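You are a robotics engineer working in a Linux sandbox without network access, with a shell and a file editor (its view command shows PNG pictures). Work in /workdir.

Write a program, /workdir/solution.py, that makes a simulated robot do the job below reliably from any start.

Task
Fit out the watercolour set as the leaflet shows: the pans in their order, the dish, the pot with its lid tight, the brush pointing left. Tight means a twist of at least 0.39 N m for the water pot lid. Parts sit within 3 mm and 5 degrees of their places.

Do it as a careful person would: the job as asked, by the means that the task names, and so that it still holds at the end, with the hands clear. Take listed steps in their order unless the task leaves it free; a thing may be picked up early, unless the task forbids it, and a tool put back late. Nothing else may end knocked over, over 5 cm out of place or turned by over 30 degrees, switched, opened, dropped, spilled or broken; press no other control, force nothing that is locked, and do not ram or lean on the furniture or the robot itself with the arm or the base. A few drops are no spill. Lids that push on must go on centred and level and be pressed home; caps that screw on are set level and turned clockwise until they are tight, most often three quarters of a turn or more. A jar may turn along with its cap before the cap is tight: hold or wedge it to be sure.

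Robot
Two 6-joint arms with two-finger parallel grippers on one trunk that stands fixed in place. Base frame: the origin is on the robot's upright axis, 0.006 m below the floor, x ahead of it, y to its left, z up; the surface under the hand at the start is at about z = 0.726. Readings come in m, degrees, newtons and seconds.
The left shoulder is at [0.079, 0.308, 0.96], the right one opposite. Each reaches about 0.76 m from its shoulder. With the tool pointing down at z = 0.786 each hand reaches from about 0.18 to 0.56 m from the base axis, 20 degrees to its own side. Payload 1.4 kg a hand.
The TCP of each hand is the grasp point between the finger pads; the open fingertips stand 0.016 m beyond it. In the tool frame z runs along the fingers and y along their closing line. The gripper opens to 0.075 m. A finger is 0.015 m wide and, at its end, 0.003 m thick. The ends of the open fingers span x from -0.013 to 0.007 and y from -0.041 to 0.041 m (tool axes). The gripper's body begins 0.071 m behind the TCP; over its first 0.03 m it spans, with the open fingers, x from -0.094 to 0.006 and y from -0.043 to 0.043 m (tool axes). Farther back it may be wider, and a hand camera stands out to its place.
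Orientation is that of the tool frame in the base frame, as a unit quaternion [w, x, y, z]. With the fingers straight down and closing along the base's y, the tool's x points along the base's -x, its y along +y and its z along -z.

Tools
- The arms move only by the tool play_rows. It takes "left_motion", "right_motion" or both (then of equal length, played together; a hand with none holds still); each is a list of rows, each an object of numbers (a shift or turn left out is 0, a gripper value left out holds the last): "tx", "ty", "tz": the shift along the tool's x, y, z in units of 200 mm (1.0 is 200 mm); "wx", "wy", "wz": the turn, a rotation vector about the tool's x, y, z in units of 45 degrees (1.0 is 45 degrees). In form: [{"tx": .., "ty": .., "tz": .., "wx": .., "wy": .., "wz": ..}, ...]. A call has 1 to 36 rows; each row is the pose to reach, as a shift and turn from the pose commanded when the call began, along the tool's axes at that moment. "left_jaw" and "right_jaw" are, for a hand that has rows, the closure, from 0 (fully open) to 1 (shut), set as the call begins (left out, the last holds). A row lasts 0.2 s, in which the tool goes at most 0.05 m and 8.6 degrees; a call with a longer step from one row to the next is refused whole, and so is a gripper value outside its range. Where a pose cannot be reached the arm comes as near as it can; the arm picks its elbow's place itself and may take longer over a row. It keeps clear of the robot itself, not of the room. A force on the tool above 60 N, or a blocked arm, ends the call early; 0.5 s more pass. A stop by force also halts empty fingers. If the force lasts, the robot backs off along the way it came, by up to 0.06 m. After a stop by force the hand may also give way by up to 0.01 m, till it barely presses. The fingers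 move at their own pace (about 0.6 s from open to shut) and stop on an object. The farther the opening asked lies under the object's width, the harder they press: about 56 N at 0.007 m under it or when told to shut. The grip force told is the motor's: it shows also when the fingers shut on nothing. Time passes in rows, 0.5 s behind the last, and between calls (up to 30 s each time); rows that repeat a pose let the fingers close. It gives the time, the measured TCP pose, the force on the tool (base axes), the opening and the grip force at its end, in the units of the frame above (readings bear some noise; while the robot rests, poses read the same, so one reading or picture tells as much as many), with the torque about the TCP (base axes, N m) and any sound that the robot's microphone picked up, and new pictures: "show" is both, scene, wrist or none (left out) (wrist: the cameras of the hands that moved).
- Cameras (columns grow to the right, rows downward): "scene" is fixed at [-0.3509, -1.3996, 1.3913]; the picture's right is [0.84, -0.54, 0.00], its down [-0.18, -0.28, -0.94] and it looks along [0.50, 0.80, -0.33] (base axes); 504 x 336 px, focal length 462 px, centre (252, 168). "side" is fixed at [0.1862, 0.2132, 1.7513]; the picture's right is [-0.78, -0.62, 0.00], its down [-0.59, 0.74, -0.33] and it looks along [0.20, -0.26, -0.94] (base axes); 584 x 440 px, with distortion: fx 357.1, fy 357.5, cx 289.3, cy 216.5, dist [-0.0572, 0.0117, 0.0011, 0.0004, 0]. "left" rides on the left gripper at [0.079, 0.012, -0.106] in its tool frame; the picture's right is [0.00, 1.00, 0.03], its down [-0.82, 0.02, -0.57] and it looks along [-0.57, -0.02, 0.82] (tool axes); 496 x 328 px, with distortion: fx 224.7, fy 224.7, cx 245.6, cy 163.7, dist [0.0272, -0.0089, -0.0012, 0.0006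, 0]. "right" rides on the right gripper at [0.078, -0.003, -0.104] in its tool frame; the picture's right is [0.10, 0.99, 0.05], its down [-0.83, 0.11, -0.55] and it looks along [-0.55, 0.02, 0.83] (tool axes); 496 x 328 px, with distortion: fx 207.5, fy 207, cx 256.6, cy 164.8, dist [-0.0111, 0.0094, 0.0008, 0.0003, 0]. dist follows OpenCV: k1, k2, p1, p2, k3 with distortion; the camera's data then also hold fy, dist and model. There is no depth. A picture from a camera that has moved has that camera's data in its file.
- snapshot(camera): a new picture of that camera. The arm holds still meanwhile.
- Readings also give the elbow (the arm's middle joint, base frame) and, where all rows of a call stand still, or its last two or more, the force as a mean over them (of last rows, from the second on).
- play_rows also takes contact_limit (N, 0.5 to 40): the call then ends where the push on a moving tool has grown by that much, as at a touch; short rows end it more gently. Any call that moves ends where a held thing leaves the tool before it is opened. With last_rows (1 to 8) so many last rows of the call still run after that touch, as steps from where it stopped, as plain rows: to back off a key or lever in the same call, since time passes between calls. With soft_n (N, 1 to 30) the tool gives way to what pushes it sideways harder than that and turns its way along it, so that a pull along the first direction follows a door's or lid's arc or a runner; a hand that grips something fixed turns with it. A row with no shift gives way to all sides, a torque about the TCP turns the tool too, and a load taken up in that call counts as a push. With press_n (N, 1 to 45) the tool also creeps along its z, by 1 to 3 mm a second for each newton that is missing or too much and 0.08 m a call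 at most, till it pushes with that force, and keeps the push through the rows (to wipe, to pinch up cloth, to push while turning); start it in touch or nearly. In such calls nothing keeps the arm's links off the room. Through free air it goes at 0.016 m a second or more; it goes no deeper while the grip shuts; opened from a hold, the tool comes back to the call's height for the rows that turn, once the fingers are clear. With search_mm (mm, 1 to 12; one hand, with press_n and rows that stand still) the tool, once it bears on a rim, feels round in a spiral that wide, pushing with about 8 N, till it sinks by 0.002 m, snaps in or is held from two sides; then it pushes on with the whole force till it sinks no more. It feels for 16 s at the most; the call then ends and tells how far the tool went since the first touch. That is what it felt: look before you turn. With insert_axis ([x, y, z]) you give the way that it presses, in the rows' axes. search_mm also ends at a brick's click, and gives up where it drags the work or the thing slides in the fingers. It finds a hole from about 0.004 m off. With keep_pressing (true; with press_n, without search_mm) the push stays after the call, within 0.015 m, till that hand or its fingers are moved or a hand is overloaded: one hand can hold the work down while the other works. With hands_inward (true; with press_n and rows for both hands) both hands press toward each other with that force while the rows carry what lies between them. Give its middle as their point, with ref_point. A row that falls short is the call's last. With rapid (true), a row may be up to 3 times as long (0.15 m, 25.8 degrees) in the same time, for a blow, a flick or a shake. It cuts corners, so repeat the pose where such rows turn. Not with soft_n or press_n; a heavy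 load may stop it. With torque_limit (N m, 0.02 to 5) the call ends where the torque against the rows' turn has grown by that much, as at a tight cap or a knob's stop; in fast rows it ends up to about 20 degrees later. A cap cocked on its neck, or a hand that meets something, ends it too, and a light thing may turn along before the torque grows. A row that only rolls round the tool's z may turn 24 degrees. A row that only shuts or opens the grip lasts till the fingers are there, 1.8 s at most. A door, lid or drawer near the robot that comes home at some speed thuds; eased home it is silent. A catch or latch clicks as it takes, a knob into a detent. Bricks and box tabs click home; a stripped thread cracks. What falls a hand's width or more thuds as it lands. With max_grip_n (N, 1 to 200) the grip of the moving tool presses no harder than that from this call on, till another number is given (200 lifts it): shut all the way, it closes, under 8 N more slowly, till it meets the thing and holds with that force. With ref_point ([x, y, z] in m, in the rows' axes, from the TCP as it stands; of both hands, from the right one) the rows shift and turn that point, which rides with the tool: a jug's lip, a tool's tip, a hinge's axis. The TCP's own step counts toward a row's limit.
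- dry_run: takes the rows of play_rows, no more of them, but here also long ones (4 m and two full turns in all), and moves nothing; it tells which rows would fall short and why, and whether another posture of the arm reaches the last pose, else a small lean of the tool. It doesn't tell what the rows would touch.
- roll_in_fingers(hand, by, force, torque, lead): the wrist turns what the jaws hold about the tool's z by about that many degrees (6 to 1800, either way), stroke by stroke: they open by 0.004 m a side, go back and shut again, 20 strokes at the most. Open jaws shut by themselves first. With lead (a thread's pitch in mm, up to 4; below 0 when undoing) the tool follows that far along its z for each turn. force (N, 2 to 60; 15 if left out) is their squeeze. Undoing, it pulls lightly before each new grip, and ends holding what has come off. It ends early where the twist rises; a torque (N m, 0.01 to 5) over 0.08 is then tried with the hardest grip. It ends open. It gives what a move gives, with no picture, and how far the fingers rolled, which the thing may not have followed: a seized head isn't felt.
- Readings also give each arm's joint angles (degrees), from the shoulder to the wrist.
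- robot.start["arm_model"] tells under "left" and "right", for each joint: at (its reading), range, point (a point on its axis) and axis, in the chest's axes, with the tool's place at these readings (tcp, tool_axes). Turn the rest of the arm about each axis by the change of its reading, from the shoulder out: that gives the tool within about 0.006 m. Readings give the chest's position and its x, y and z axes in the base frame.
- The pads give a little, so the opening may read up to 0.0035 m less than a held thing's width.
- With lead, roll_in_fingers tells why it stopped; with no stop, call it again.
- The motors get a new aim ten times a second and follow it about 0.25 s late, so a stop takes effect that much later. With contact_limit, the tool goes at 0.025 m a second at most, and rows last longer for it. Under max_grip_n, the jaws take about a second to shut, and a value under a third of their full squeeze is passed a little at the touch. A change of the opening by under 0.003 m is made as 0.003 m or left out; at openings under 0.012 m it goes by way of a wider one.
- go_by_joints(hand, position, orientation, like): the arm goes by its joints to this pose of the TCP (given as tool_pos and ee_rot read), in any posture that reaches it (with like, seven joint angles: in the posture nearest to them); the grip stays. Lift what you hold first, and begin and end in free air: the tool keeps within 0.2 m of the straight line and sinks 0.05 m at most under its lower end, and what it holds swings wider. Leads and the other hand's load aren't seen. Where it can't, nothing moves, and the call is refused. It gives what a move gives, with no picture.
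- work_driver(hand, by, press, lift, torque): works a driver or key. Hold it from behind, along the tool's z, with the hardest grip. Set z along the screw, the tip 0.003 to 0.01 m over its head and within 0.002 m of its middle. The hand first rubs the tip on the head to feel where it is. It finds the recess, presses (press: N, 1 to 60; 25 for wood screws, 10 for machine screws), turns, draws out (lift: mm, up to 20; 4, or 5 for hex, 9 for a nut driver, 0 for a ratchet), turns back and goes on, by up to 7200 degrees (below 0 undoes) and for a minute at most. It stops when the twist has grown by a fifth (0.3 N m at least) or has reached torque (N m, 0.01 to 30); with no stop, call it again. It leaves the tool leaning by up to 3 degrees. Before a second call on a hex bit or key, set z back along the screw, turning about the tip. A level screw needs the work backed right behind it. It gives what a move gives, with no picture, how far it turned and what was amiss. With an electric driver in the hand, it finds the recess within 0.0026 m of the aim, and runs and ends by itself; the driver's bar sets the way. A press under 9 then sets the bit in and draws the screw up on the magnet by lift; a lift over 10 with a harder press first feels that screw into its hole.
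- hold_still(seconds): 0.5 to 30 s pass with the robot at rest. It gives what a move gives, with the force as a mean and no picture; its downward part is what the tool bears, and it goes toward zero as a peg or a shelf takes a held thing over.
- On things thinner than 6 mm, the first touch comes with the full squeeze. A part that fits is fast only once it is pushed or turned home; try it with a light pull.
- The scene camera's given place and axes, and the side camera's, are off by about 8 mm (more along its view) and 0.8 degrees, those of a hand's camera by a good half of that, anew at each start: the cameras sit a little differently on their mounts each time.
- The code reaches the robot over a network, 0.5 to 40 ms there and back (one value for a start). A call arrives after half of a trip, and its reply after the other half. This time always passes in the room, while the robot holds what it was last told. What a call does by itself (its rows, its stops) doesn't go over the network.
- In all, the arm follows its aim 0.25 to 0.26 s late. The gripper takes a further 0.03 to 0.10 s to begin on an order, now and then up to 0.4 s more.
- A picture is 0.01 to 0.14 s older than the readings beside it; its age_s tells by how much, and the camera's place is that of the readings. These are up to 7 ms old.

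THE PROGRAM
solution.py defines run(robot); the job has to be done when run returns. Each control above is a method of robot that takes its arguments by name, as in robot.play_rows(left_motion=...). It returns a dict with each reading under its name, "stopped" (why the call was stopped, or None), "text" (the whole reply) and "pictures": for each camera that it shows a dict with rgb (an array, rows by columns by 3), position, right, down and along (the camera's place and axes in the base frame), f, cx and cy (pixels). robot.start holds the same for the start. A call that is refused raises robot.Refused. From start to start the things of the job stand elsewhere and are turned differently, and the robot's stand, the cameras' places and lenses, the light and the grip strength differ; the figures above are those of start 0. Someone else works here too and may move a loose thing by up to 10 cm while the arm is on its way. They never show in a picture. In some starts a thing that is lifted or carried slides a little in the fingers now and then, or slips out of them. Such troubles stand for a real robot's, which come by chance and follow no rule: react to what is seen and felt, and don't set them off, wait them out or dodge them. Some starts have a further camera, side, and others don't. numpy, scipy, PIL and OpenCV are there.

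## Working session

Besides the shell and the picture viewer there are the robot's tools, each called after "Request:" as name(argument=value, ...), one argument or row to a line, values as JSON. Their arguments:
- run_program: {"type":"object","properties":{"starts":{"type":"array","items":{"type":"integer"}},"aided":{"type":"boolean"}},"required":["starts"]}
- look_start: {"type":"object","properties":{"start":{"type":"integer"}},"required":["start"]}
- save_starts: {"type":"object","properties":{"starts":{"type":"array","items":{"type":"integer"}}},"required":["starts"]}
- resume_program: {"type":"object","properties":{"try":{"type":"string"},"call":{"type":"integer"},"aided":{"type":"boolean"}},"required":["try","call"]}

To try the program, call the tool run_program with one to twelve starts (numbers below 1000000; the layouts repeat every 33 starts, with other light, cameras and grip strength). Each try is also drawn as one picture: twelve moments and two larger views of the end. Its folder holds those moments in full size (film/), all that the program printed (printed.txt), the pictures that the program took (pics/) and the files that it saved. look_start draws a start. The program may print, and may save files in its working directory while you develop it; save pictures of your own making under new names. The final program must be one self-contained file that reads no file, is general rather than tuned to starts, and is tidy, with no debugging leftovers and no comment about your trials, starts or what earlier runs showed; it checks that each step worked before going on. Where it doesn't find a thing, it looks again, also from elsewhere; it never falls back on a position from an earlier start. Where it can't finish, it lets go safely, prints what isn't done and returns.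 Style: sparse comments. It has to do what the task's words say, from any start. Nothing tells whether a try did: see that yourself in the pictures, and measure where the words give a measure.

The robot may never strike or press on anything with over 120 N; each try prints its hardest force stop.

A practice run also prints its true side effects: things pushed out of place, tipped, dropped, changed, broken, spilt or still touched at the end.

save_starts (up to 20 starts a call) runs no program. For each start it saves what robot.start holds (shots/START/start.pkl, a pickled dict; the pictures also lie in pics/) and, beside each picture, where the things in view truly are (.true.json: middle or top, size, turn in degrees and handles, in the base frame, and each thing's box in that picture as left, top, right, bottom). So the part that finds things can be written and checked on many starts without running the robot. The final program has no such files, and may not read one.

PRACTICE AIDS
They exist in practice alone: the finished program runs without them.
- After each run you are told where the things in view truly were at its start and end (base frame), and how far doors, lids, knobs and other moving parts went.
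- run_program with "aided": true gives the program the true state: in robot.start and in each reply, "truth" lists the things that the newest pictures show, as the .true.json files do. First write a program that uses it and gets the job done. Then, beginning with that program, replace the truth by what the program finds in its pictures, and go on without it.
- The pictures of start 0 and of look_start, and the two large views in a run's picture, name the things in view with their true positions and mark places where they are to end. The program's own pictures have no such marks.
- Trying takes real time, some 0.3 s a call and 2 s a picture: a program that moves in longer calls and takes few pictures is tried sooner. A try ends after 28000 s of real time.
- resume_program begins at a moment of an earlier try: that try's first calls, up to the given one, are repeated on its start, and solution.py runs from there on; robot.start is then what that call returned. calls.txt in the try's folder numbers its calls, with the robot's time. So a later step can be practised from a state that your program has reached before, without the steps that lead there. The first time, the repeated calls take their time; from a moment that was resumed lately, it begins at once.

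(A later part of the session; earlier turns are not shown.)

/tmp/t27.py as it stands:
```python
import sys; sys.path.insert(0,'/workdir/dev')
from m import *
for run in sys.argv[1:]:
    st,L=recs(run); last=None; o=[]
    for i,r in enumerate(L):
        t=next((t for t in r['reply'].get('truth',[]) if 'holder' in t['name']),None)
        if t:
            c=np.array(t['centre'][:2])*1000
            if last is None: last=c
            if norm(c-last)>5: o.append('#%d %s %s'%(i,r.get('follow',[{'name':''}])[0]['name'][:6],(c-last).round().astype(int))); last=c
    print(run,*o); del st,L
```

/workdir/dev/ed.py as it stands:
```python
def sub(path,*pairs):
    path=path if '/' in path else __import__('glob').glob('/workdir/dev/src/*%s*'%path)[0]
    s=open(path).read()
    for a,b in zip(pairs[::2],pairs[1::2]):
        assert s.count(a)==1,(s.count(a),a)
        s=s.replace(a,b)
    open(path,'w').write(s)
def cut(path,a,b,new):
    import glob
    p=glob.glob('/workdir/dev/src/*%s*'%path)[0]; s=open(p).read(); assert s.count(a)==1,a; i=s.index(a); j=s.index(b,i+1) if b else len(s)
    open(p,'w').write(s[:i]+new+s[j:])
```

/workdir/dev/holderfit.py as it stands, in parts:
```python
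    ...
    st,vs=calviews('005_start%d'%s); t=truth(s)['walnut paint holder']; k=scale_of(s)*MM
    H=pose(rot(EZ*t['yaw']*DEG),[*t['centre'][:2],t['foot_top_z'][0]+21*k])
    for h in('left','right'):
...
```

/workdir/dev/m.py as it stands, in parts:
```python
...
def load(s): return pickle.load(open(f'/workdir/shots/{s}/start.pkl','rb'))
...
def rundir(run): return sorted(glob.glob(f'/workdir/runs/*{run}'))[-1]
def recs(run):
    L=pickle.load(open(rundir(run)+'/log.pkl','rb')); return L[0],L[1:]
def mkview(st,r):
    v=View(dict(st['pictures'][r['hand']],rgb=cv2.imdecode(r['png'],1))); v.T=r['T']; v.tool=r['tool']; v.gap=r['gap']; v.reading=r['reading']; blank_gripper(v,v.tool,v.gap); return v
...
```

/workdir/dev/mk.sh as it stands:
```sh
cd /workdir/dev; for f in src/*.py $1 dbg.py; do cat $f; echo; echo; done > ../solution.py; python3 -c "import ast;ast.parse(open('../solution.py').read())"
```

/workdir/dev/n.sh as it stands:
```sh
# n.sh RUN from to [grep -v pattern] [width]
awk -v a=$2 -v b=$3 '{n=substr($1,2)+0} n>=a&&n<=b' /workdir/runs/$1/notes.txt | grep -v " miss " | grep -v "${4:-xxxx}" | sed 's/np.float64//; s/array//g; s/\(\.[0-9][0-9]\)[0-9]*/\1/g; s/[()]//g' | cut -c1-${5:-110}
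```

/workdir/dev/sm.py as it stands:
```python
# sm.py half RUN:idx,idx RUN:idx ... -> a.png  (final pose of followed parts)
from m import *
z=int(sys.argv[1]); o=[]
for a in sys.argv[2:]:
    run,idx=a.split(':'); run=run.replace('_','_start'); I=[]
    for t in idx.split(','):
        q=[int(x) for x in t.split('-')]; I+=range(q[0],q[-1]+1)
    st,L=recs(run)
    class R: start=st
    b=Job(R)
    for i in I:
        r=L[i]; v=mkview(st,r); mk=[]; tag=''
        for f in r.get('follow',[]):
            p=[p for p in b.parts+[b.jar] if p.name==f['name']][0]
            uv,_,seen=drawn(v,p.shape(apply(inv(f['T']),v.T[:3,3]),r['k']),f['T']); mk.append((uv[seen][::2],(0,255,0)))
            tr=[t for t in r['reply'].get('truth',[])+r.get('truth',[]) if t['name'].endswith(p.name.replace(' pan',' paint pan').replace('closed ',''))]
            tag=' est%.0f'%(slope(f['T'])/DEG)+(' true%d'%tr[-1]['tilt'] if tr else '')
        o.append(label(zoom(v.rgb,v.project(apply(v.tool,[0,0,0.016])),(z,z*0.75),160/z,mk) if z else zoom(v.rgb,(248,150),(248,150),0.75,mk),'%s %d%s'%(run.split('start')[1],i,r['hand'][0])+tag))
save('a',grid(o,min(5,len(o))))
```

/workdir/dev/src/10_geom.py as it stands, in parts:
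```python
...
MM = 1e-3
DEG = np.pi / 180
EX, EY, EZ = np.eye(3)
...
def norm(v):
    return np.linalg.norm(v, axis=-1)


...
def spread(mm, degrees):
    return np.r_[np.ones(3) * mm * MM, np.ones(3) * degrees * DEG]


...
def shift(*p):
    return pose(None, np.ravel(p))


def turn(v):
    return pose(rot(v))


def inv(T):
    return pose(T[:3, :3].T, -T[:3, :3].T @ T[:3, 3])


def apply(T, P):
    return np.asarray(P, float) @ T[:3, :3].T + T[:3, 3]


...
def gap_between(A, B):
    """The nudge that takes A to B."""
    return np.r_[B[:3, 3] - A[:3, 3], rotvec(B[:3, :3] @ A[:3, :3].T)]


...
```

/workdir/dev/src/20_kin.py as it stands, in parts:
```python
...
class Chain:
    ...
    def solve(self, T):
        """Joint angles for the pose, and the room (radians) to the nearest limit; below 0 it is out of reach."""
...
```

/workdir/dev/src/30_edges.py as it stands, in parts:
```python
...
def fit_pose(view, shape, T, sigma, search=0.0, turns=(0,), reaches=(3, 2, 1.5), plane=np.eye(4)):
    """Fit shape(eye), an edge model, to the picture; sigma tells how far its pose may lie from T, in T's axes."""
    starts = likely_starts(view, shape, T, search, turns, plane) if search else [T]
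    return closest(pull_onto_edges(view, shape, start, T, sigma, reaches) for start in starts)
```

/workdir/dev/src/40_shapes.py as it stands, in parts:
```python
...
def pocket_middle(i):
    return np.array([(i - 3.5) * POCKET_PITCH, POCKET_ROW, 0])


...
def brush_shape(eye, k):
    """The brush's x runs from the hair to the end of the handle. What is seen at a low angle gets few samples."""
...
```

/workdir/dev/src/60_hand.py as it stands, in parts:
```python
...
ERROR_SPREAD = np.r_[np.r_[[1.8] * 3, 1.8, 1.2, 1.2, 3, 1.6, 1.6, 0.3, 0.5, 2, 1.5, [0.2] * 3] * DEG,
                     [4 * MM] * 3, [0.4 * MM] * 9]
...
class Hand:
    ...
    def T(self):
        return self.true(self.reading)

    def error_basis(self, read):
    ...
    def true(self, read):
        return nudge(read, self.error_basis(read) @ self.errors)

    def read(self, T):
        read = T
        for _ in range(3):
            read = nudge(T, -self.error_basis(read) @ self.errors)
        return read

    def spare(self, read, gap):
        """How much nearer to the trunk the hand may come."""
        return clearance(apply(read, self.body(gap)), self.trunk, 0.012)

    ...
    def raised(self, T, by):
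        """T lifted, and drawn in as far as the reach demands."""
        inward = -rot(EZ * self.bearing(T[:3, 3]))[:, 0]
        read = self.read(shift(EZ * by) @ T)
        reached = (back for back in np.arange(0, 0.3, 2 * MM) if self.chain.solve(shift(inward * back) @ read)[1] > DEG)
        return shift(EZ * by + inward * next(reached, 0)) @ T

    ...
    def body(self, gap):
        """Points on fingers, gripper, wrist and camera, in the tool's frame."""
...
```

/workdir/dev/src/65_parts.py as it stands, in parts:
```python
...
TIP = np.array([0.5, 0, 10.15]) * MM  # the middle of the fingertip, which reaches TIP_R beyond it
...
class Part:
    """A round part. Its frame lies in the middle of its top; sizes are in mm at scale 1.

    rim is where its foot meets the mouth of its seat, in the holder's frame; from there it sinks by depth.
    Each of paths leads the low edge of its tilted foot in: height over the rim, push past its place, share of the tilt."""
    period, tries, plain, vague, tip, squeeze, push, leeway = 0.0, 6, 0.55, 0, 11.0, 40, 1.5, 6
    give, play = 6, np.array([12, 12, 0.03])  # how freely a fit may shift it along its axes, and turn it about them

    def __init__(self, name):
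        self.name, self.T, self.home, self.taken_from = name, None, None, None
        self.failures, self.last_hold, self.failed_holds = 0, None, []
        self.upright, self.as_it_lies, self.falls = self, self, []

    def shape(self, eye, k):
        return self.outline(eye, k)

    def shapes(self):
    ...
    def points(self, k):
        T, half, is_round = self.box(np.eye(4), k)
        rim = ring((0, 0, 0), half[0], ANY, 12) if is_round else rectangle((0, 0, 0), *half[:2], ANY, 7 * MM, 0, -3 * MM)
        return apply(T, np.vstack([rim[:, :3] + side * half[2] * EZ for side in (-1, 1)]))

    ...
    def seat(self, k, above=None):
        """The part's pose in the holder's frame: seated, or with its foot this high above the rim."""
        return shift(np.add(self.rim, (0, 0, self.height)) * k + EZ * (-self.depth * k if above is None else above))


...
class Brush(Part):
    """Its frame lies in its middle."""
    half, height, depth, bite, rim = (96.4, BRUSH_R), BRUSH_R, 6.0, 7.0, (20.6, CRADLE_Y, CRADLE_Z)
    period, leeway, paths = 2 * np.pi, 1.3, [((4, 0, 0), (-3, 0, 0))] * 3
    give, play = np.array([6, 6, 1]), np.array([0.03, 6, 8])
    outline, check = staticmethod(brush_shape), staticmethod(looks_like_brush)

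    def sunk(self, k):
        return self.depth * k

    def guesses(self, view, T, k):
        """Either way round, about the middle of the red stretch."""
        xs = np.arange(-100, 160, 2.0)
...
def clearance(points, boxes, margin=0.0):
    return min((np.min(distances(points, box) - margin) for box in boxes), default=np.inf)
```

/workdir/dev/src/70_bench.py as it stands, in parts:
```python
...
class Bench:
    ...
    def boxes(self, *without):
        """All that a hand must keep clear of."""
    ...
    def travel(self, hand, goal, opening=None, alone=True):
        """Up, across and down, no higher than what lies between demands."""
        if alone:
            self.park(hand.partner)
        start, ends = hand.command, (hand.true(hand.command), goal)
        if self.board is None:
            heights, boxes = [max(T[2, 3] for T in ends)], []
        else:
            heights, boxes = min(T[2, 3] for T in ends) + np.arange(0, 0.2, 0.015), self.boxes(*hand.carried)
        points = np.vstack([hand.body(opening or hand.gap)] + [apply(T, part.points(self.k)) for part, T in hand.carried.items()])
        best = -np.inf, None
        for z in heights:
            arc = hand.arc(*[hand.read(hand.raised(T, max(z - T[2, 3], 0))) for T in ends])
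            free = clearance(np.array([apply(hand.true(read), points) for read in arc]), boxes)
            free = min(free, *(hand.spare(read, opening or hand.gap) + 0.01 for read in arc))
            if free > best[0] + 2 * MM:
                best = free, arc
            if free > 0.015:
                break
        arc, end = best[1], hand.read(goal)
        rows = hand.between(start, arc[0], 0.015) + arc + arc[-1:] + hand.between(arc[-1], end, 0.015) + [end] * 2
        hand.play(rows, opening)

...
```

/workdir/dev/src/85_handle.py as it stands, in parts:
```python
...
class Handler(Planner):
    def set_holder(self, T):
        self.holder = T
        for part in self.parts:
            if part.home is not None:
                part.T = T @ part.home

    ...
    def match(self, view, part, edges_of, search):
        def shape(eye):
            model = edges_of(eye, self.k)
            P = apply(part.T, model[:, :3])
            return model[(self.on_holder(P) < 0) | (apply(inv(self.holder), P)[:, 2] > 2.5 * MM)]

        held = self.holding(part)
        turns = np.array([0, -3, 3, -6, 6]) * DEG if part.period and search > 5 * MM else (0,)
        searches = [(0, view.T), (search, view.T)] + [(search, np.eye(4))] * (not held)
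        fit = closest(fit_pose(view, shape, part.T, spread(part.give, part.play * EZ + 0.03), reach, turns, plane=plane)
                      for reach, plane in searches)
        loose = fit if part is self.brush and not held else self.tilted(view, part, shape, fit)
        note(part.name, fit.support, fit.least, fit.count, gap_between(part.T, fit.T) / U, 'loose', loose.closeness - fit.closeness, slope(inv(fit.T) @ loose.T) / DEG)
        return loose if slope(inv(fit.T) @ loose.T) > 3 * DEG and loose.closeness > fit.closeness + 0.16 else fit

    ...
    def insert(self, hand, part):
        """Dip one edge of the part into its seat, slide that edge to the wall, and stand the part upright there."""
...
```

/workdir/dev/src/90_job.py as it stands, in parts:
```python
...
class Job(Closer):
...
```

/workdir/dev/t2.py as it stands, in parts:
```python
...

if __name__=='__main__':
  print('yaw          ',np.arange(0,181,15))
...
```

```bash
cd /workdir/dev; cat > /tmp/t29.py <<'E'
import sys; sys.path.insert(0,'/workdir/dev')
from m import *
st,i0,L,k,txt=pickle.load(open('/tmp/sv/brush_031_start81.pkl','rb'))
for i in (199,200,202,203,204,205):
    r=L[i-i0]; rp=r['reply']; print(i,r['hand'],rp['time'],'L',rp['left_tool_pos'],'R',rp['right_tool_pos'],rp['right_joint angles'],r['gap'])
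    print('   ',[(t['name'][-6:],t['centre'],t['yaw'],t['tilt']) for t in rp.get('truth',[]) if 'brush' in t['name'] or 'holder' in t['name']])
    if 'follow' in r: T=r['follow'][0]['T']; print('    est',T[:3,3].round(3),T[:3,0].round(2),'tool',r['tool'][:3,3].round(3),r['tool'][:3,2].round(2))
E
python3 /tmp/t29.py | cut -c1-230; sed -n 1,3p ../runs/031_start81/calls.txt | cut -c1-200; ls ../runs/031_start81/film
```

```text
199 left 1199.5 L [0.4509, -0.0176, 0.8418] R [0.2787, -0.4296, 0.9638] [-30.4, 4.9, 0.0, 103.1, 71.0, 89.9, -2.0] 0.075
    [('holder', [0.461, 0.053, 0.746], -88.0, 0), (' brush', [0.623, -0.139, 0.743], 96.0, 0)]
    est [0.436 0.004 0.79 ] [ 0.05 -1.   -0.  ] tool [0.44  0.004 0.838] [-0.02 -0.01 -1.  ]
200 right 1215.7 L [0.2958, 0.4264, 0.9614] R [0.6182, -0.1009, 0.812] [19.9, 58.7, 0.0, 59.2, 39.7, 105.4, 102.4] 0.0747
    [('holder', [0.461, 0.053, 0.746], -88.0, 0), (' brush', [0.623, -0.139, 0.743], 96.0, 0)]
    est [ 0.618 -0.133  0.744] [-0.11  0.99  0.  ] tool [ 0.612 -0.095  0.812] [ 0.42 -0.13 -0.9 ]
202 right 1224.0 L [0.2958, 0.4264, 0.9614] R [0.6176, -0.1102, 0.7525] [18.8, 63.5, 0.0, 63.8, 30.1, 104.7, 100.4] 0.0256
    [('holder', [0.461, 0.053, 0.746], -88.0, 0), (' brush', [0.623, -0.139, 0.743], 96.0, 0)]
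    est [ 0.619 -0.134  0.744] [-0.12  0.99  0.  ] tool [ 0.612 -0.105  0.752] [ 0.41 -0.13 -0.9 ]
203 right 1228.1 L [0.2958, 0.4264, 0.9614] R [0.6189, -0.1092, 0.7736] [18.8, 61.4, 0.0, 63.2, 32.4, 104.6, 100.4] 0.0107
    [('holder', [0.461, 0.053, 0.746], -88.0, 0), (' brush', [0.624, -0.139, 0.764], 96.0, 0)]
    est [ 0.62  -0.133  0.766] [-0.12  0.99 -0.  ] tool [ 0.613 -0.103  0.774] [ 0.42 -0.12 -0.9 ]
204 right 1236.4 L [0.2958, 0.4263, 0.9614] R [0.4043, 0.0005, 0.8053] [41.2, 52.7, 0.0, 67.2, 57.2, 78.7, -50.6] 0.0107
    [('holder', [0.323, 0.123, 0.743], -81.0, 4), (' brush', [0.405, 0.023, 0.785], -88.0, 24)]
    est [0.396 0.039 0.799] [-0.02 -1.    0.01] tool [0.395 0.002 0.808] [-0.1   0.17 -0.98]
205 right 1251.2 L [0.2958, 0.4264, 0.9614] R [0.4258, 0.0428, 0.8942] [43.1, 51.3, 0.0, 49.6, 63.3, 89.8, -0.8] 0.0107
    [('holder', [0.323, 0.123, 0.743], -81.0, 4), (' brush', [0.447, 0.058, 0.875], -138.0, 26)]
1 4.6 s play_rows
2 7.3 s play_rows
3 7.4 s snapshot
00_0s.png
01_52s.png
02_97s.png
03_154s.png
04_268s.png
05_374s.png
06_577s.png
07_754s.png
08_934s.png
09_1165s.png
10_1365s.png
11_1627s.png
```

```bash
cd /workdir/dev; cat > /tmp/t30.py <<'E'
import sys; sys.path.insert(0,'/tmp')
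from t21 import *
f='/tmp/sv/brush_031_start81.pkl'; st,i0,L,k,txt=pickle.load(open(f,'rb')); b,V=load(f)
a,z=L[203-i0],L[204-i0]; fo=a['follow'][0]; b.board=fo['board']; b.set_holder(fo['holder']); h=b.hands[1]
R=[r for r in L if r['hand']=='right']
A=np.vstack([h.error_basis(r['reading'])*ERROR_SPREAD for r in R]); y=np.concatenate([gap_between(r['reading'],r['tool']) for r in R])
h.errors=np.linalg.solve(A.T@A+1e-10*np.eye(A.shape[1]),A.T@y)*ERROR_SPREAD
h.reply=a['reply']; h.command=a['cmd']; h.carried={b.brush:inv(a['tool'])@fo['T']}; b.brush.T=fo['T']
ends=(h.true(h.command),h.true(z['cmd'])); boxes=b.boxes(b.brush)
pts=apply(h.carried[b.brush],b.brush.points(k)); print(len(pts),b.jar.T[:3,3])
for zz in ends[0][2,3]+np.arange(0,0.1,0.015):
    arc=h.arc(*[h.read(h.raised(T,max(zz-T[2,3],0))) for T in ends])
    c=[[clearance(np.array([apply(h.true(r),P) for r in arc]),[x]) for x in boxes] for P in (pts,h.body(h.gap))]
    print('%.3f'%zz,len(arc),[(int(np.argmin(x)),round(min(x)*1000)) for x in c],'spare %.0f'%(1000*min(h.spare(r,h.gap) for r in arc)))
def play(rows,*a):
    for r in rows[::2]:
        T=h.true(r); P=apply(T@h.carried[b.brush],np.array([[-.098,0,0],[.098,0,0]])); print((T[:3,3]*1000).round(),(P*1000).round().tolist(),(h.chain.solve(r)[0]/DEG).round())
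h.play=play; b.travel(h,ends[1],alone=False)
E
python3 /tmp/t30.py | cut -c1-200; awk '$2>1226 && $2<1238' ../runs/031_start81/calls.txt | tr '\n' ';'; grep -n "^#20[34] CALL" ../runs/031_start81/notes.txt | cut -c1-300
```

```text
124 [0.436 0.004 0.791]
0.777 28 [(19, -10), (19, -6)] spare 172
0.792 28 [(19, -6), (19, -5)] spare 173
0.807 28 [(19, 0), (19, 1)] spare 175
0.822 28 [(19, 15), (19, 16)] spare 179
0.837 28 [(19, 29), (19, 31)] spare 184
0.852 28 [(19, 44), (19, 46)] spare 190
0.867 28 [(19, 59), (19, 60)] spare 197
[ 612. -103.  792.] [[632.0, -230.0, 785.0], [607.0, -35.0, 785.0]] [ 19.  59.  63.  35. 104. 100.]
[ 612. -103.  822.] [[632.0, -230.0, 815.0], [607.0, -35.0, 815.0]] [ 19.  57.  60.  40. 104. 100.]
[ 612. -103.  837.] [[632.0, -230.0, 830.0], [607.0, -35.0, 830.0]] [ 19.  56.  58.  42. 104. 100.]
[589. -85. 837.] [[636.0, -205.0, 835.0], [568.0, -21.0, 827.0]] [ 21.  56.  58.  45. 102.  88.]
[565. -71. 837.] [[638.0, -177.0, 838.0], [531.0, -14.0, 825.0]] [ 22.  55.  58.  47. 100.  77.]
[542. -59. 837.] [[637.0, -146.0, 839.0], [495.0, -12.0, 824.0]] [24. 55. 58. 49. 98. 66.]
[520. -50. 838.] [[632.0, -113.0, 838.0], [463.0, -15.0, 825.0]] [26. 54. 58. 51. 96. 54.]
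[499. -43. 838.] [[623.0, -78.0, 836.0], [435.0, -23.0, 826.0]] [27. 54. 59. 53. 94. 43.]
[480. -37. 838.] [[608.0, -44.0, 833.0], [413.0, -32.0, 828.0]] [29. 53. 59. 54. 92. 32.]
[462. -32. 838.] [[589.0, -9.0, 829.0], [396.0, -43.0, 830.0]] [31. 53. 59. 56. 90. 20.]
[447. -28. 838.] [[564.0, 23.0, 826.0], [384.0, -54.0, 831.0]] [33. 53. 60. 57. 88.  9.]
[433. -24. 838.] [[535.0, 53.0, 823.0], [378.0, -64.0, 833.0]] [34. 53. 61. 59. 86. -2.]
[420. -19. 838.] [[502.0, 79.0, 822.0], [376.0, -70.0, 833.0]] [ 36.  52.  61.  60.  84. -14.]
[409. -14. 838.] [[466.0, 101.0, 822.0], [377.0, -74.0, 833.0]] [ 38.  52.  62.  62.  82. -25.]
[398.  -7. 837.] [[428.0, 118.0, 824.0], [380.0, -72.0, 832.0]] [ 39.  52.  62.  63.  79. -37.]
[388.   1. 837.] [[389.0, 130.0, 828.0], [385.0, -66.0, 830.0]] [ 41.  52.  63.  64.  77. -48.]
[384.   4. 837.] [[376.0, 133.0, 829.0], [386.0, -63.0, 829.0]] [ 42.  51.  63.  65.  77. -52.]
[384.   4. 815.] [[376.0, 133.0, 807.0], [386.0, -63.0, 806.0]] [ 42.  53.  66.  61.  77. -52.]
[384.   4. 803.] [[376.0, 133.0, 795.0], [386.0, -63.0, 795.0]] [ 42.  54.  67.  59.  77. -52.]
864 1228.1 s play_rows;865 1228.1 s snapshot;866 1236.4 s play_rows;867 1236.4 s snapshot;
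```

```bash
cd /workdir/dev; cat > /tmp/t31.py <<'E'
import sys; sys.path.insert(0,'/workdir/dev')
from m import *
def held(f):
    st,i0,L,k,txt=pickle.load(open(f,'rb')); C=None; B=Brush('b')
    for i,r in enumerate(L,i0):
        t=next((t for t in r['reply'].get('truth',[]) if 'brush' in t['name']),None)
        if 'follow' not in r or r['follow'][0]['name']!='brush': continue
        if r['gap']>0.013 or r['gap']<0.006: C=None; continue
        if C is None: C=inv(r['tool'])@r['follow'][0]['prior']
        if not t: continue
        v=mkview(st,r); v.tool=r['tool']; v.i=i; v.k=k; v.C=C; v.r=r
        v.true=np.degrees(np.arcsin(max(np.diff(t['foot_top_z'])[0]-0.0095,0)/0.185)) if t['tilt']>1 else 0; v.tilt=t['tilt']
        yield v
def hyp(v,a):
    p=v.C[:3,3]+v.C[:3,0]*((TIP-v.C[:3,3])@v.C[:3,0])
    return v.tool@shift(p)@turn(EY*a*DEG)@shift(-p)@v.C
AS=np.arange(-40,41,8)
if __name__=='__main__':
  for f in sorted(glob.glob('/tmp/sv/brush_0*.pkl'))[int(sys.argv[1])::2]:
    o=[]
    for v in list(held(f))[:4]:
        F=[fit_pose(v,lambda e:brush_shape(e,v.k),hyp(v,a),spread(np.array([6,2,1]),np.array([.03,.03,2])),10*MM,plane=hyp(v,a)) for a in AS]
        c=np.array([x.closeness for x in F]); j=c.argmax()
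        o.append('%d(%.2f+%.2f) %d/%d'%(AS[j],c[5],c[j]-c[5],abs(np.arcsin(F[j].T[2,0])/DEG),v.tilt))
    print(f[15:-4].replace('_start','/'),'x%d'%(apply(inv(v.C),TIP)[0]*1000),*o,sep=' | ',flush=True)
E
export OMP_NUM_THREADS=1 OPENBLAS_NUM_THREADS=1; python3 /tmp/t31.py 0 > /tmp/o0 2>&1 & python3 /tmp/t31.py 1 >/tmp/o1 2>&1; wait; cat /tmp/o0 /tmp/o1 | sort -t'|' -k2,2 | cut -c1-110
```

```text
28/10 | x-1 | -8(0.52+0.02) 6/9 | 0(0.61+0.00) 0/40 | 0(0.53+0.00) 0/40 | 0(0.48+0.00) 0/41
29/40 | x-1 | 0(0.81+0.00) 0/3 | -16(0.80+0.01) 13/20 | 0(0.84+0.00) 2/20 | -16(0.80+0.02) 13/21
26/18 | x-3 | 0(0.81+0.00) 0/2 | -8(0.58+0.10) 7/2 | 0(0.61+0.00) 0/3 | 0(0.62+0.00) 0/2
28/7 | x0
26/16 | x0 | 0(0.81+0.00) 0/2 | 0(0.56+0.00) 0/35 | 8(0.63+0.01) 8/36 | 0(0.66+0.00) 1/36
26/17 | x0 | 8(0.78+0.00) 7/3 | 8(0.63+0.04) 8/11 | -8(0.62+0.02) 7/11 | -16(0.63+0.04) 15/11
28/13 | x0 | 0(0.75+0.00) 0/1 | 0(0.59+0.00) 0/2 | 0(0.61+0.00) 0/0 | 0(0.58+0.00) 0/0
28/16 | x0 | 0(0.77+0.00) 0/7 | 8(0.45+0.14) 8/32 | 8(0.57+0.04) 8/31 | 0(0.52+0.00) 0/31
28/4 | x0 | 0(0.79+0.00) 0/0 | 0(0.72+0.00) 0/7 | 0(0.74+0.00) 0/8 | 0(0.69+0.00) 0/8
28/9 | x0 | -8(0.77+0.04) 8/2 | 0(0.86+0.00) 0/6 | 0(0.75+0.00) 0/6 | 0(0.73+0.00) 0/6
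29/16 | x0 | 0(0.74+0.00) 0/1 | 0(0.67+0.00) 0/33 | 8(0.69+0.01) 8/33 | 16(0.58+0.03) 16/33
29/33 | x0 | 0(0.84+0.00) 0/3 | 0(0.76+0.00) 0/12 | 0(0.67+0.00) 0/12 | 8(0.46+0.10) 7/12
31/83 | x0 | 0(0.76+0.00) 0/1 | 0(0.77+0.00) 0/9 | 0(0.71+0.00) 0/9 | 0(0.68+0.00) 0/9
26/10 | x1 | 0(0.68+0.00) 0/0 | 0(0.56+0.00) 0/33 | 0(0.36+0.00) 0/33 | 8(0.27+0.10) 8/34
26/19 | x1 | 0(0.84+0.00) 0/3 | 0(0.62+0.00) 0/28 | -8(0.48+0.01) 8/28 | -16(0.47+0.00) 15/28
28/0 | x1 | 0(0.85+0.00) 0/14 | 0(0.71+0.00) 0/31 | 16(0.47+0.10) 16/31 | 8(0.51+0.10) 8/31
31/76 | x1 | 0(0.83+0.00) 0/2 | 0(0.81+0.00) 0/41 | 0(0.77+0.00) 0/30 | 0(0.57+0.00) 0/53
29/36 | x24 | -24(0.68+0.03) 23/0 | 0(0.67+0.00) 0/16 | -32(0.53+0.13) 31/16 | -32(0.49+0.16) 31/16
26/3 | x25 | 0(0.79+0.00) 0/0 | -24(0.73+0.07) 22/16 | -32(0.68+0.21) 30/16 | -16(0.74+0.04) 15/16
26/14 | x26 | 0(0.74+0.00) 0/15 | -24(0.62+0.08) 22/50 | -24(0.75+0.03) 23/51 | -24(0.75+0.03) 23/51
28/12 | x27
26/2 | x27 | -16(0.85+0.01) 15/1 | -8(0.58+0.03) 6/11 | -40(0.54+0.19) 38/10 | 0(0.73+0.00) 0/10
28/1 | x27 | -24(0.76+0.01) 23/0 | -16(0.64+0.04) 14/5 | -24(0.65+0.16) 23/4 | -24(0.66+0.13) 23/4
28/8 | x27 | 0(0.80+0.00) 0/0 | -24(0.65+0.07) 21/24 | -32(0.66+0.17) 29/24 | -24(0.66+0.14) 21/24
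29/39 | x27 | 0(0.76+0.00) 0/1 | -32(0.55+0.12) 30/17 | -16(0.64+0.05) 15/16 | -16(0.67+0.03) 15/16
29/45 | x27 | -16(0.70+0.04) 15/0 | -24(0.61+0.04) 22/17 | -32(0.61+0.11) 31/16 | -24(0.65+0.00) 19/8
31/74 | x27 | -8(0.70+0.05) 8/0 | 16(0.53+0.07) 15/16 | 40(0.49+0.29) 38/15 | 40(0.35+0.43) 50/12
26/11 | x28 | 0(0.82+0.00) 0/9 | -16(0.58+0.12) 15/63 | 32(0.59+0.11) 28/63 | 8(0.62+0.05) 6/65
29/35 | x28 | -40(0.78+0.11) 38/13 | -16(0.70+0.04) 18/22 | -40(0.70+0.13) 42/22 | -40(0.62+0.27) 42/22
29/38 | x28 | 0(0.77+0.00) 0/5 | 0(0.76+0.00) 0/37 | -16(0.75+0.01) 15/37 | -16(0.75+0.01) 16/37
29/71 | x28 | 0(0.82+0.00) 0/2 | -8(0.69+0.06) 8/44 | 0(0.69+0.00) 0/44 | -8(0.69+0.00) 7/44
29/8 | x28 | -16(0.79+0.01) 16/0 | -40(0.60+0.20) 38/16 | -32(0.53+0.16) 10/14 | -16(0.42+0.26) 6/16
31/68 | x28 | -40(0.75+0.02) 37/5 | 40(0.58+0.09) 36/14 | -32(0.33+0.42) 34/15 | -32(0.32+0.45) 34/14
31/80 | x28 | 0(0.70+0.00) 0/4 | 24(0.58+0.09) 23/31 | -16(0.69+0.06) 16/32 | 0(0.74+0.00) 0/32
26/5 | x29 | 0(0.93+0.00) 0/4 | -32(0.79+0.02) 31/36 | -24(0.75+0.04) 24/36 | -32(0.72+0.06) 32/36
28/15 | x29 | -40(0.62+0.14) 33/1 | 0(0.74+0.00) 0/18 | -16(0.75+0.03) 15/17 | 0(0.76+0.00) 4/26
28/5 | x29 | 0(0.92+0.00) 0/2 | 0(0.80+0.00) 0/34 | -16(0.77+0.03) 16/34 | 0(0.75+0.00) 0/35
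29/44 | x29 | -8(0.83+0.00) 6/4 | -32(0.74+0.06) 29/60 | -8(0.76+0.03) 7/61 | -8(0.76+0.04) 7/62
31/81 | x29 | -16(0.66+0.03) 13/0 | 0(0.68+0.00) 0/24 | 0(0.74+0.00) 1/35 | 24(0.66+0.06) 22/19
29/9 | x3 | 0(0.82+0.00) 0/1 | 0(0.77+0.00) 0/1 | 8(0.72+0.05) 8/1 | 8(0.70+0.07) 8/1
26/15 | x30 | -24(0.67+0.15) 20/0 | -24(0.58+0.12) 22/17 | -24(0.71+0.08) 23/18 | -16(0.75+0.04) 16/18
26/6 | x34 | -24(0.66+0.19) 17/3 | -16(0.54+0.11) 15/23 | -16(0.64+0.14) 15/22 | -8(0.61+0.14) 7/22
```

```bash
cd /workdir/dev; cat > /tmp/t32.py <<'E'
import glob,re,numpy as np
n=0
for f in sorted(glob.glob('/workdir/runs/0[23]*_start*/notes.txt')):
    if f[14:17]<'026': continue
    L=open(f).read().split('\n'); o=[]
    for j,l in enumerate(L):
        if re.match(r'#\d+ (entry|gap)',l):
            for m in L[j+1:j+6]:
                g=re.match(r'#(\d+) (\D+) (\S+) \S+ \d+ \[(.*)\] loose (\S+) (\S+)',m)
                if g:
                    n+=1; d=np.array(g[4].split(),float)
                    if np.linalg.norm(d[:3])>3 or float(g[5])>0.16 and float(g[6])>3: o.append('%s#%s %s %s r%.0f'%(l.split()[1][0],g[1],g[2][:6],d[:3].round().astype(int).tolist(),float(g[6])*(float(g[5])>0.16)))
                    break
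    lost=len(re.findall('CALL.*left the tool','\n'.join(L)))
    if o or lost: print(f[15:-10].replace('_start','/'),'lost',lost,'; '.join(o)[:230])
print(n)
E
python3 /tmp/t32.py
```

```text
26/10 lost 0 e#62 yellow [0, 0, -1] r3; g#206 brown  [1, 4, -2] r0; e#261 lid [3, -1, -1] r0; g#274 closed [-1, -3, 0] r0
26/11 lost 0 g#51 orange [3, 3, -1] r0
26/14 lost 0 g#55 orange [2, -1, 2] r0
26/16 lost 0 e#74 orange [0, 0, 0] r4; e#98 blue p [0, 0, -1] r4; e#125 black  [0, 0, -1] r6
26/18 lost 0 g#52 orange [1, 1, 0] r3; e#176 dish [-4, 0, 4] r4
26/19 lost 0 g#51 yellow [-1, -5, 1] r0; e#79 red pa [0, 0, -2] r6
26/2 lost 0 e#119 blue p [0, 0, -1] r5
26/3 lost 0 e#76 orange [-1, 0, 1] r4
26/5 lost 0 g#164 dish [5, -1, -2] r0; e#165 dish [0, 5, 4] r0
26/6 lost 0 g#80 red pa [3, -1, 1] r0; e#86 red pa [1, 0, -2] r5; e#153 black  [1, 0, -1] r5; g#229 brush [0, 4, 0] r0; e#230 brush [-5, -1, 0] r0
28/0 lost 0 g#78 purple [6, -1, 3] r0
28/1 lost 0 g#117 fallen [0, 0, 5] r0; g#161 black  [1, 3, 2] r0
28/10 lost 1 g#165 lid [4, 0, 0] r0
28/12 lost 1 g#47 yellow [6, 2, 8] r0; g#281 fallen [0, -4, 0] r0
28/16 lost 0 e#83 purple [-1, 0, -1] r4; g#457 fallen [-1, -2, 3] r0; g#481 fallen [-1, 4, 0] r0; g#496 lid [5, 1, 3] r0
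28/5 lost 0 e#50 yellow [0, 0, -2] r5; e#79 red pa [0, 0, -1] r3; e#126 black  [0, 0, 0] r3
28/8 lost 0 e#113 blue p [0, 0, -1] r4
28/9 lost 0 g#149 fallen [3, -2, 0] r0; g#236 dish [0, 0, -5] r0
29/16 lost 0 e#78 blue p [0, 0, -1] r4; g#267 fallen [-4, -1, 0] r0; g#276 fallen [-4, 3, 0] r0
29/33 lost 0 g#60 red pa [2, -2, 0] r0; g#73 purple [5, 0, 2] r0; e#123 brown  [0, 0, 0] r3
29/35 lost 0 g#51 yellow [3, 2, 3] r4; g#116 blue p [2, -1, -4] r0; e#316 brush [2, 9, 0] r0; e#331 brush [2, 8, 1] r0
29/36 lost 0 g#95 purple [2, -2, 4] r0
29/39 lost 0 e#107 blue p [0, 0, -1] r6
29/44 lost 0 g#82 blue p [1, 3, -1] r0; e#131 pot [0, 1, 3] r0
29/45 lost 0 g#100 blue p [0, 1, 8] r0; e#140 black  [0, 0, -2] r4; e#157 dish [0, 1, 4] r0
29/71 lost 0 e#111 brown  [0, 0, -4] r6
29/8 lost 1 g#63 orange [-1, 4, 4] r0; e#64 orange [-3, 0, 2] r0; e#460 brush [0, 0, 0] r22
29/9 lost 0 g#175 pot [1, -2, -12] r0
31/68 lost 0 g#47 yellow [4, 2, 4] r0; e#276 brush [-2, -3, 0] r0
31/76 lost 0 g#104 brown  [2, -2, 5] r0; g#196 closed [1, -3, -1] r0; g#207 closed [-2, -3, -1] r0
31/80 lost 0 g#54 orange [2, -1, 2] r0
31/81 lost 1 e#204 brush [3, 6, 0] r0
31/83 lost 0 e#170 green  [-1, -1, 1] r3; e#257 brown  [-1, 0, 0] r3; g#305 closed [-2, 3, 1] r0; g#371 red pa [0, 0, 1] r9
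1549
```

```bash
cd /workdir/dev; python3 - <<'E'
from ed import *
sub('85_','fit if part is self.brush and not held else','fit if part is self.brush else')
sub('70_','''        points = np.vstack([hand.body(opening or hand.gap)] + [apply(T, part.points(self.k)) for part, T in hand.carried.items()])
''','''        load = [apply(turn(EY * a * DEG) @ T, part.points(self.k)) for part, T in hand.carried.items() for a in part.swings]
        points = np.vstack([hand.body(opening or hand.gap)] + load)
''')
sub('65_','''turn it about them
''','''turn it about them
    swings = (0,)  # how it may come to hang from the fingers on the way
''','''np.array([6, 6, 1]), np.array([0.03, 6, 8])''','''np.array([6, 6, 1]), np.array([0.03, 6, 8]), (-35, 0, 35)''','''    give, play = np.array([6, 6, 1])''','''    give, play, swings = np.array([6, 6, 1])''')
E
sh mk.sh exp10.py; for i in 82 125 155 176 231 249 266 377; do grep "^#$i " ../runs/031_start83/notes.txt | grep -v "miss\|TROUBLE\|UNSEEN" | cut -c1-120; done; python3 sm.py 0 031_83:82,125,155,176,231,249,266,375
```

```text
#82 purple pan 0.0336 0.0174 4 [ 0.55 -1.86 -1.77 0. 0. -3.28] loose 0 0
#82 purple pan 0.0068 -8.13e-20 1 [ 0.88 -0.79 1.7 -0. -0. 3.16] loose 0 1.21e-06
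#125 blue pan 0.311 0.0157 37 [20.04 0.79 3.24 -0. -0. -2.02] loose 0 0
#125 blue pan 0.306 0.161 45 [ 28.59 2.9 -16.34 0. 0. -0.52] loose 0 8.54e-07
#155 green pan 0.317 0.00643 40 [10.58 -7.42 0.97 0. -0. -2.89] loose 0 1.21e-06
#155 green pan 0.329 0.0633 49 [14.67 -8.7 6.62 0. 0. -2.04] loose 0 0
#176 brown pan 0.492 0.365 62 [15.93 11.23 1.16 0. -0. -0.41] loose 0 2.56e-06
#176 brown pan 0.456 0.272 68 [15.96 11.3 1.11 -0. -0. -0.91] loose 0 1.71e-06
#231 black pan 0.361 0.0339 43 [15.98 9.75 4.13 -0. -0. -1.72] loose 0 8.54e-07
#231 black pan 0.197 0.000249 29 [-8.73 2.87 -1.63 -0. 0. -0.88] loose 0 1.21e-06
#249 holder 0.927 0.908 190 [ 0.9 3.53 1.93 0.14 -0.22 1.3 ]
#249 black pan 1 0.998 94 [-1.06 -1.02 1.15 0. -0. -0.19] loose 0.039 1.44
#266 dish 0.417 0.268 58 [ 4.13 11.18 4.69 -0. 0. -0. ] loose 0 1.21e-06
#377 holder 0.8 0.718 180 [ 1.49 0.36 0.71 -0.32 -0.01 -0.25]
#377 red pan 0.745 0.525 70 [2.27 1.31 1.41 0. 0.01 0.98] loose 0.167 9.19
```

View /workdir/dev/a.png

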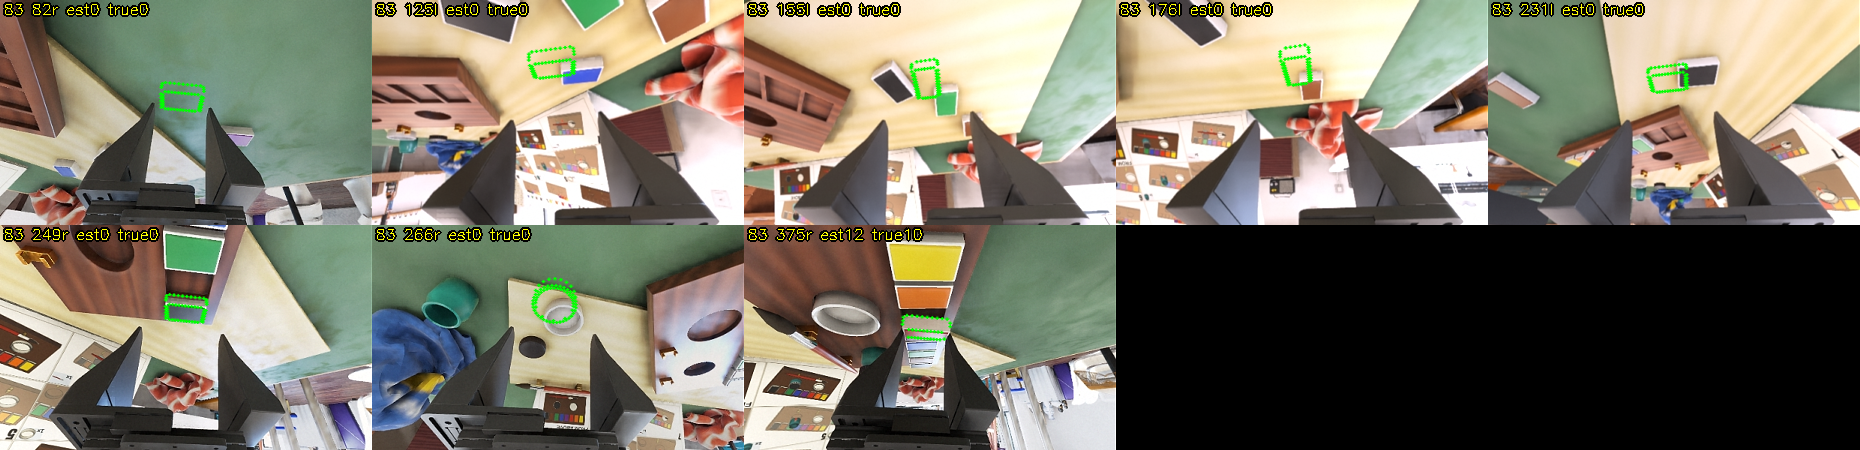

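```bash
cd /workdir/dev; sed -i "s/if 'holder' in t\['name'\]/if os.environ.get('W','holder') in t['name']/; s/^import sys;/import sys,os;/; s/norm(c-last)>5/norm(c-last)>3/" /tmp/t27.py; W=board python3 /tmp/t27.py 031_start{83,68,76,81,74,80}; sh n.sh 031_start83 95 110 "miss\|holder\|pan 0\|pan 1" 150 | head -60; python3 sm.py 0 031_83:102,103,104,105,106
```

```text
031_start83 #104 purple [13  5] #105 purple [15  5]
031_start68
031_start76
031_start81
031_start74
031_start80
#95 AT [ 1.46 -1.81 5.98 1.53 11.18 3.64] F [2.5, 2.4, 4.5]
#95 DONE False
#97 AT [ 2.5 3.03 10.29 6.96 -11.34 0.5 ] F [-0.3, 0.4, 1.1]
#98 AT [ 2.1 2.41 7.09 4.34 -4. -3.23] F [0.2, 0.8, 2.4]
#99 AT [ -0.25 2.4 7.43 7.15 -10.6 -0.06] F [-4.5, -1.9, 2.3]
#100 AT [ 2.89 1.39 10.18 7.02 -10.84 -0.16] F [-0.9, -0.1, 2.7]
#101 AT [ 1.09 0.71 8.68 6.74 -10.74 -0.27] F [-3.8, -1.0, 2.0]
#101 TRY purple pan [-1 -1 0] off [-0.87 -1.4 -0.25]
#101 stage [1.83 1.02 0.34] -2.5
#101 stage [-0.61 -1.78 1.22] -3.14
#101 stage [-1.88 -2.95 2.32] -3.71
#101 stage [-3. -4.4 2.8] -4.32
#101 stage [-2.96 -4.17 2.67] -3.91
#101 sink -3.28 -3.38
#102 AT [ 1.39 -2.21 6.13 2.02 11.19 4.15] F [-5.7, -2.7, 5.9]
#102 DONE False
#104 AT [-4.52 -3.34 16.99 -1.7 -5.28 -0.9 ] F [-8.9, -5.5, 21.7]
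#105 UNSEEN purple pan
#105 AT [ -4.45 -0.94 12.16 -4.95 -10.51 0.71] F [-1.3, -0.3, 4.0]
#106 AT [ 6.99 -0.44 7.69 -3.06 -5.38 -0.72] F [-4.8, -3.0, 11.2]
#107 AT [10.57 -3.98 9. -3.02 -7.7 -2.63] F [-2.3, -0.3, 6.8]
#108 AT [13.67 2. 7.62 -4.26 -8.42 -3.29] F [-0.1, -0.5, 5.1]
#108 TRY purple pan [-1 1 0] off [10.4 6.27 -0.24]
#108 stage [13.45 1.59 6.39] 2.87
#108 DONE False
#110 TROUBLE the purple pan doesn't go in
```

View /workdir/dev/a.png

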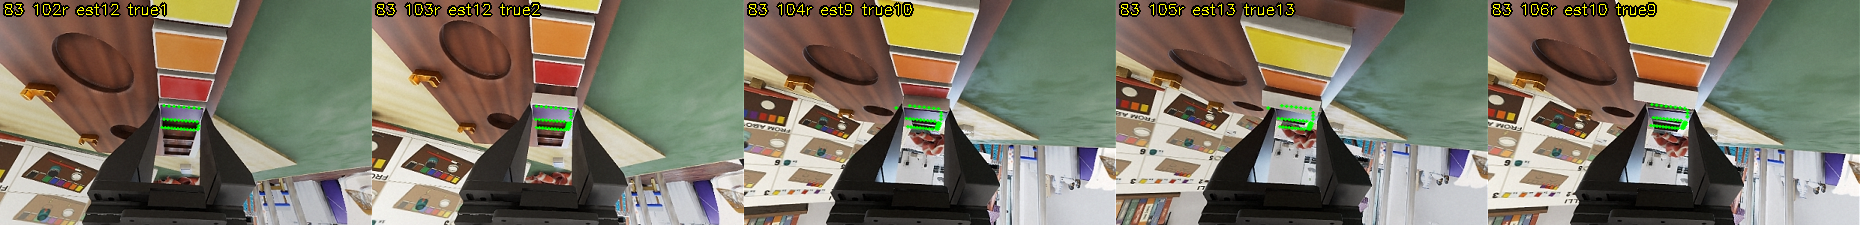

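```bash
cd /workdir/dev; sh n.sh 031_start83 86 95 "miss\|holder\|stage\|sink\| AT\|assign\|fallen" 130 | head -40; python3 sm.py 60 031_83:88,89,90,91,92,93,94,95
```

```text
#87 plan purple pan 0.39 0.10 0.28 0.03 right pitch 20 width 41 False
#88 purple pan 1 0.99 119 [ 1.11 -1.46 0.41 0. -0. -0.36] loose 0.00 0.94
#89 purple pan 0.96 0.93 115 [ 0.08 0.46 -0.38 0. 0. 0.23] loose 0.00 0.31
#89 reach 16.3 [ 0.11 0.94 -0.83 -0.11 -0.05 0.27]
#90 purple pan 0.81 0.65 97 [-0.2 0.69 -0.06 0. -0. 0.04] loose 0.03 2.16
#90 reach 0 [ 0.03 0.41 0.21 -0.08 -0.01 0.06]
#90 gap 40 41
#91 purple pan 0.74 0.64 77 [-0.32 -0.41 0.62 0. -0. 0. ] loose 0.01 1.82
#91 purple pan 0.73 0.61 93 [-1.01 -1.18 1.04 -0. 0. 0.01] loose 0 1.48e-06
#91 entry [ 1 -1 0] 0.42 [ 0.81 0.9 -0.16 -0.05]
#92 purple pan 0.8 0.66 84 [ 0.13 -0.02 -0.21 -0.1 0. -0.41] loose 0.01 1.14
#93 purple pan 0.73 0.64 77 [ 0.15 0.08 -0.17 0.01 0.01 0.07] loose 0.01 2.23
#93 purple pan 0.71 0.57 92 [ 0.08 -0.15 -0.38 0.06 0.12 0.58] loose 0.03 1.16
#94 purple pan 0.74 0.64 78 [ 0.15 0.07 -0.16 0.01 0.02 0.12] loose 0 2.09e-06
#94 purple pan 0.72 0.59 93 [-0.11 -0.2 -0.18 0.06 0.12 0.6 ] loose 0.02 1.16
#94 TRY purple pan [1 1 0] off [ 0.33 -0.23 -0.23]
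#95 purple pan 0.7 0.51 56 [-0.74 -0.31 0.57 0. 0.01 0.52] loose 0.22 10.2
#95 DONE False
```

View /workdir/dev/a.png

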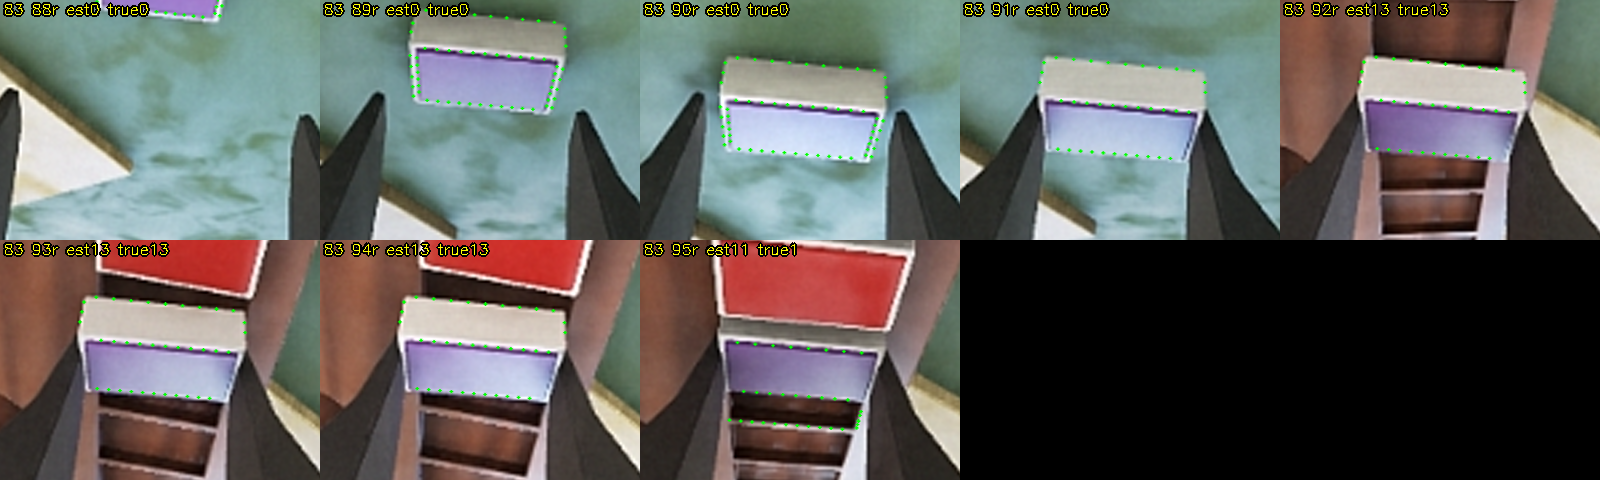

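```bash
cd /workdir/dev; cat > /tmp/t33.py <<'E'
import sys; sys.path.insert(0,'/workdir/dev')
from m import *
for run in sys.argv[1:]:
    st,L=recs(run); k=next(x['k'] for x in L if 'k' in x); txt=open(rundir(run)+'/notes.txt').read()
    class R: start=st
    b=Job(R); b.k=k
    for j,p in enumerate(b.pans): p.rim=pocket_middle(j)
    homes=[(int(i),n) for i,n in re.findall(r'#(\d+) HOME (\S+ pan|dish|pot) ',txt)]; o=[]
    for i in sorted({int(i) for i in re.findall(r'#(\d+) AT ',txt)}):
        r=L[i]; fo=r['follow'][0]; h=b.hands[r['hand']=='right']
        for p in b.parts: p.T=None; p.home=p.seat(k) if any(n==p.name and j<i for j,n in homes) and p.name not in fo['name'] else None
        b.board=fo['board']; b.set_holder(L[i+1].get('follow',[fo])[0]['holder']); P=apply(r['tool'],h.body(r['gap'])); B=b.boxes()
        c=[clearance(P[s],B)*1000 for s in (slice(192,-16),slice(-16,None))]
        if min(c)<9: o.append('#%d %s body %.0f cam %.0f F%.0f'%(i,fo['name'][:5],*c,r['reply'][r['hand']+'_contact_force'][2]))
    print(run,len(o),'; '.join(o[:14])); del st,L
E
python3 /tmp/t33.py 031_start{83,68,76,81,74,80}
```

```text
031_start83 0 
031_start68 0 
031_start76 0 
031_start81 0 
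031_start74 0 
031_start80 0 
```

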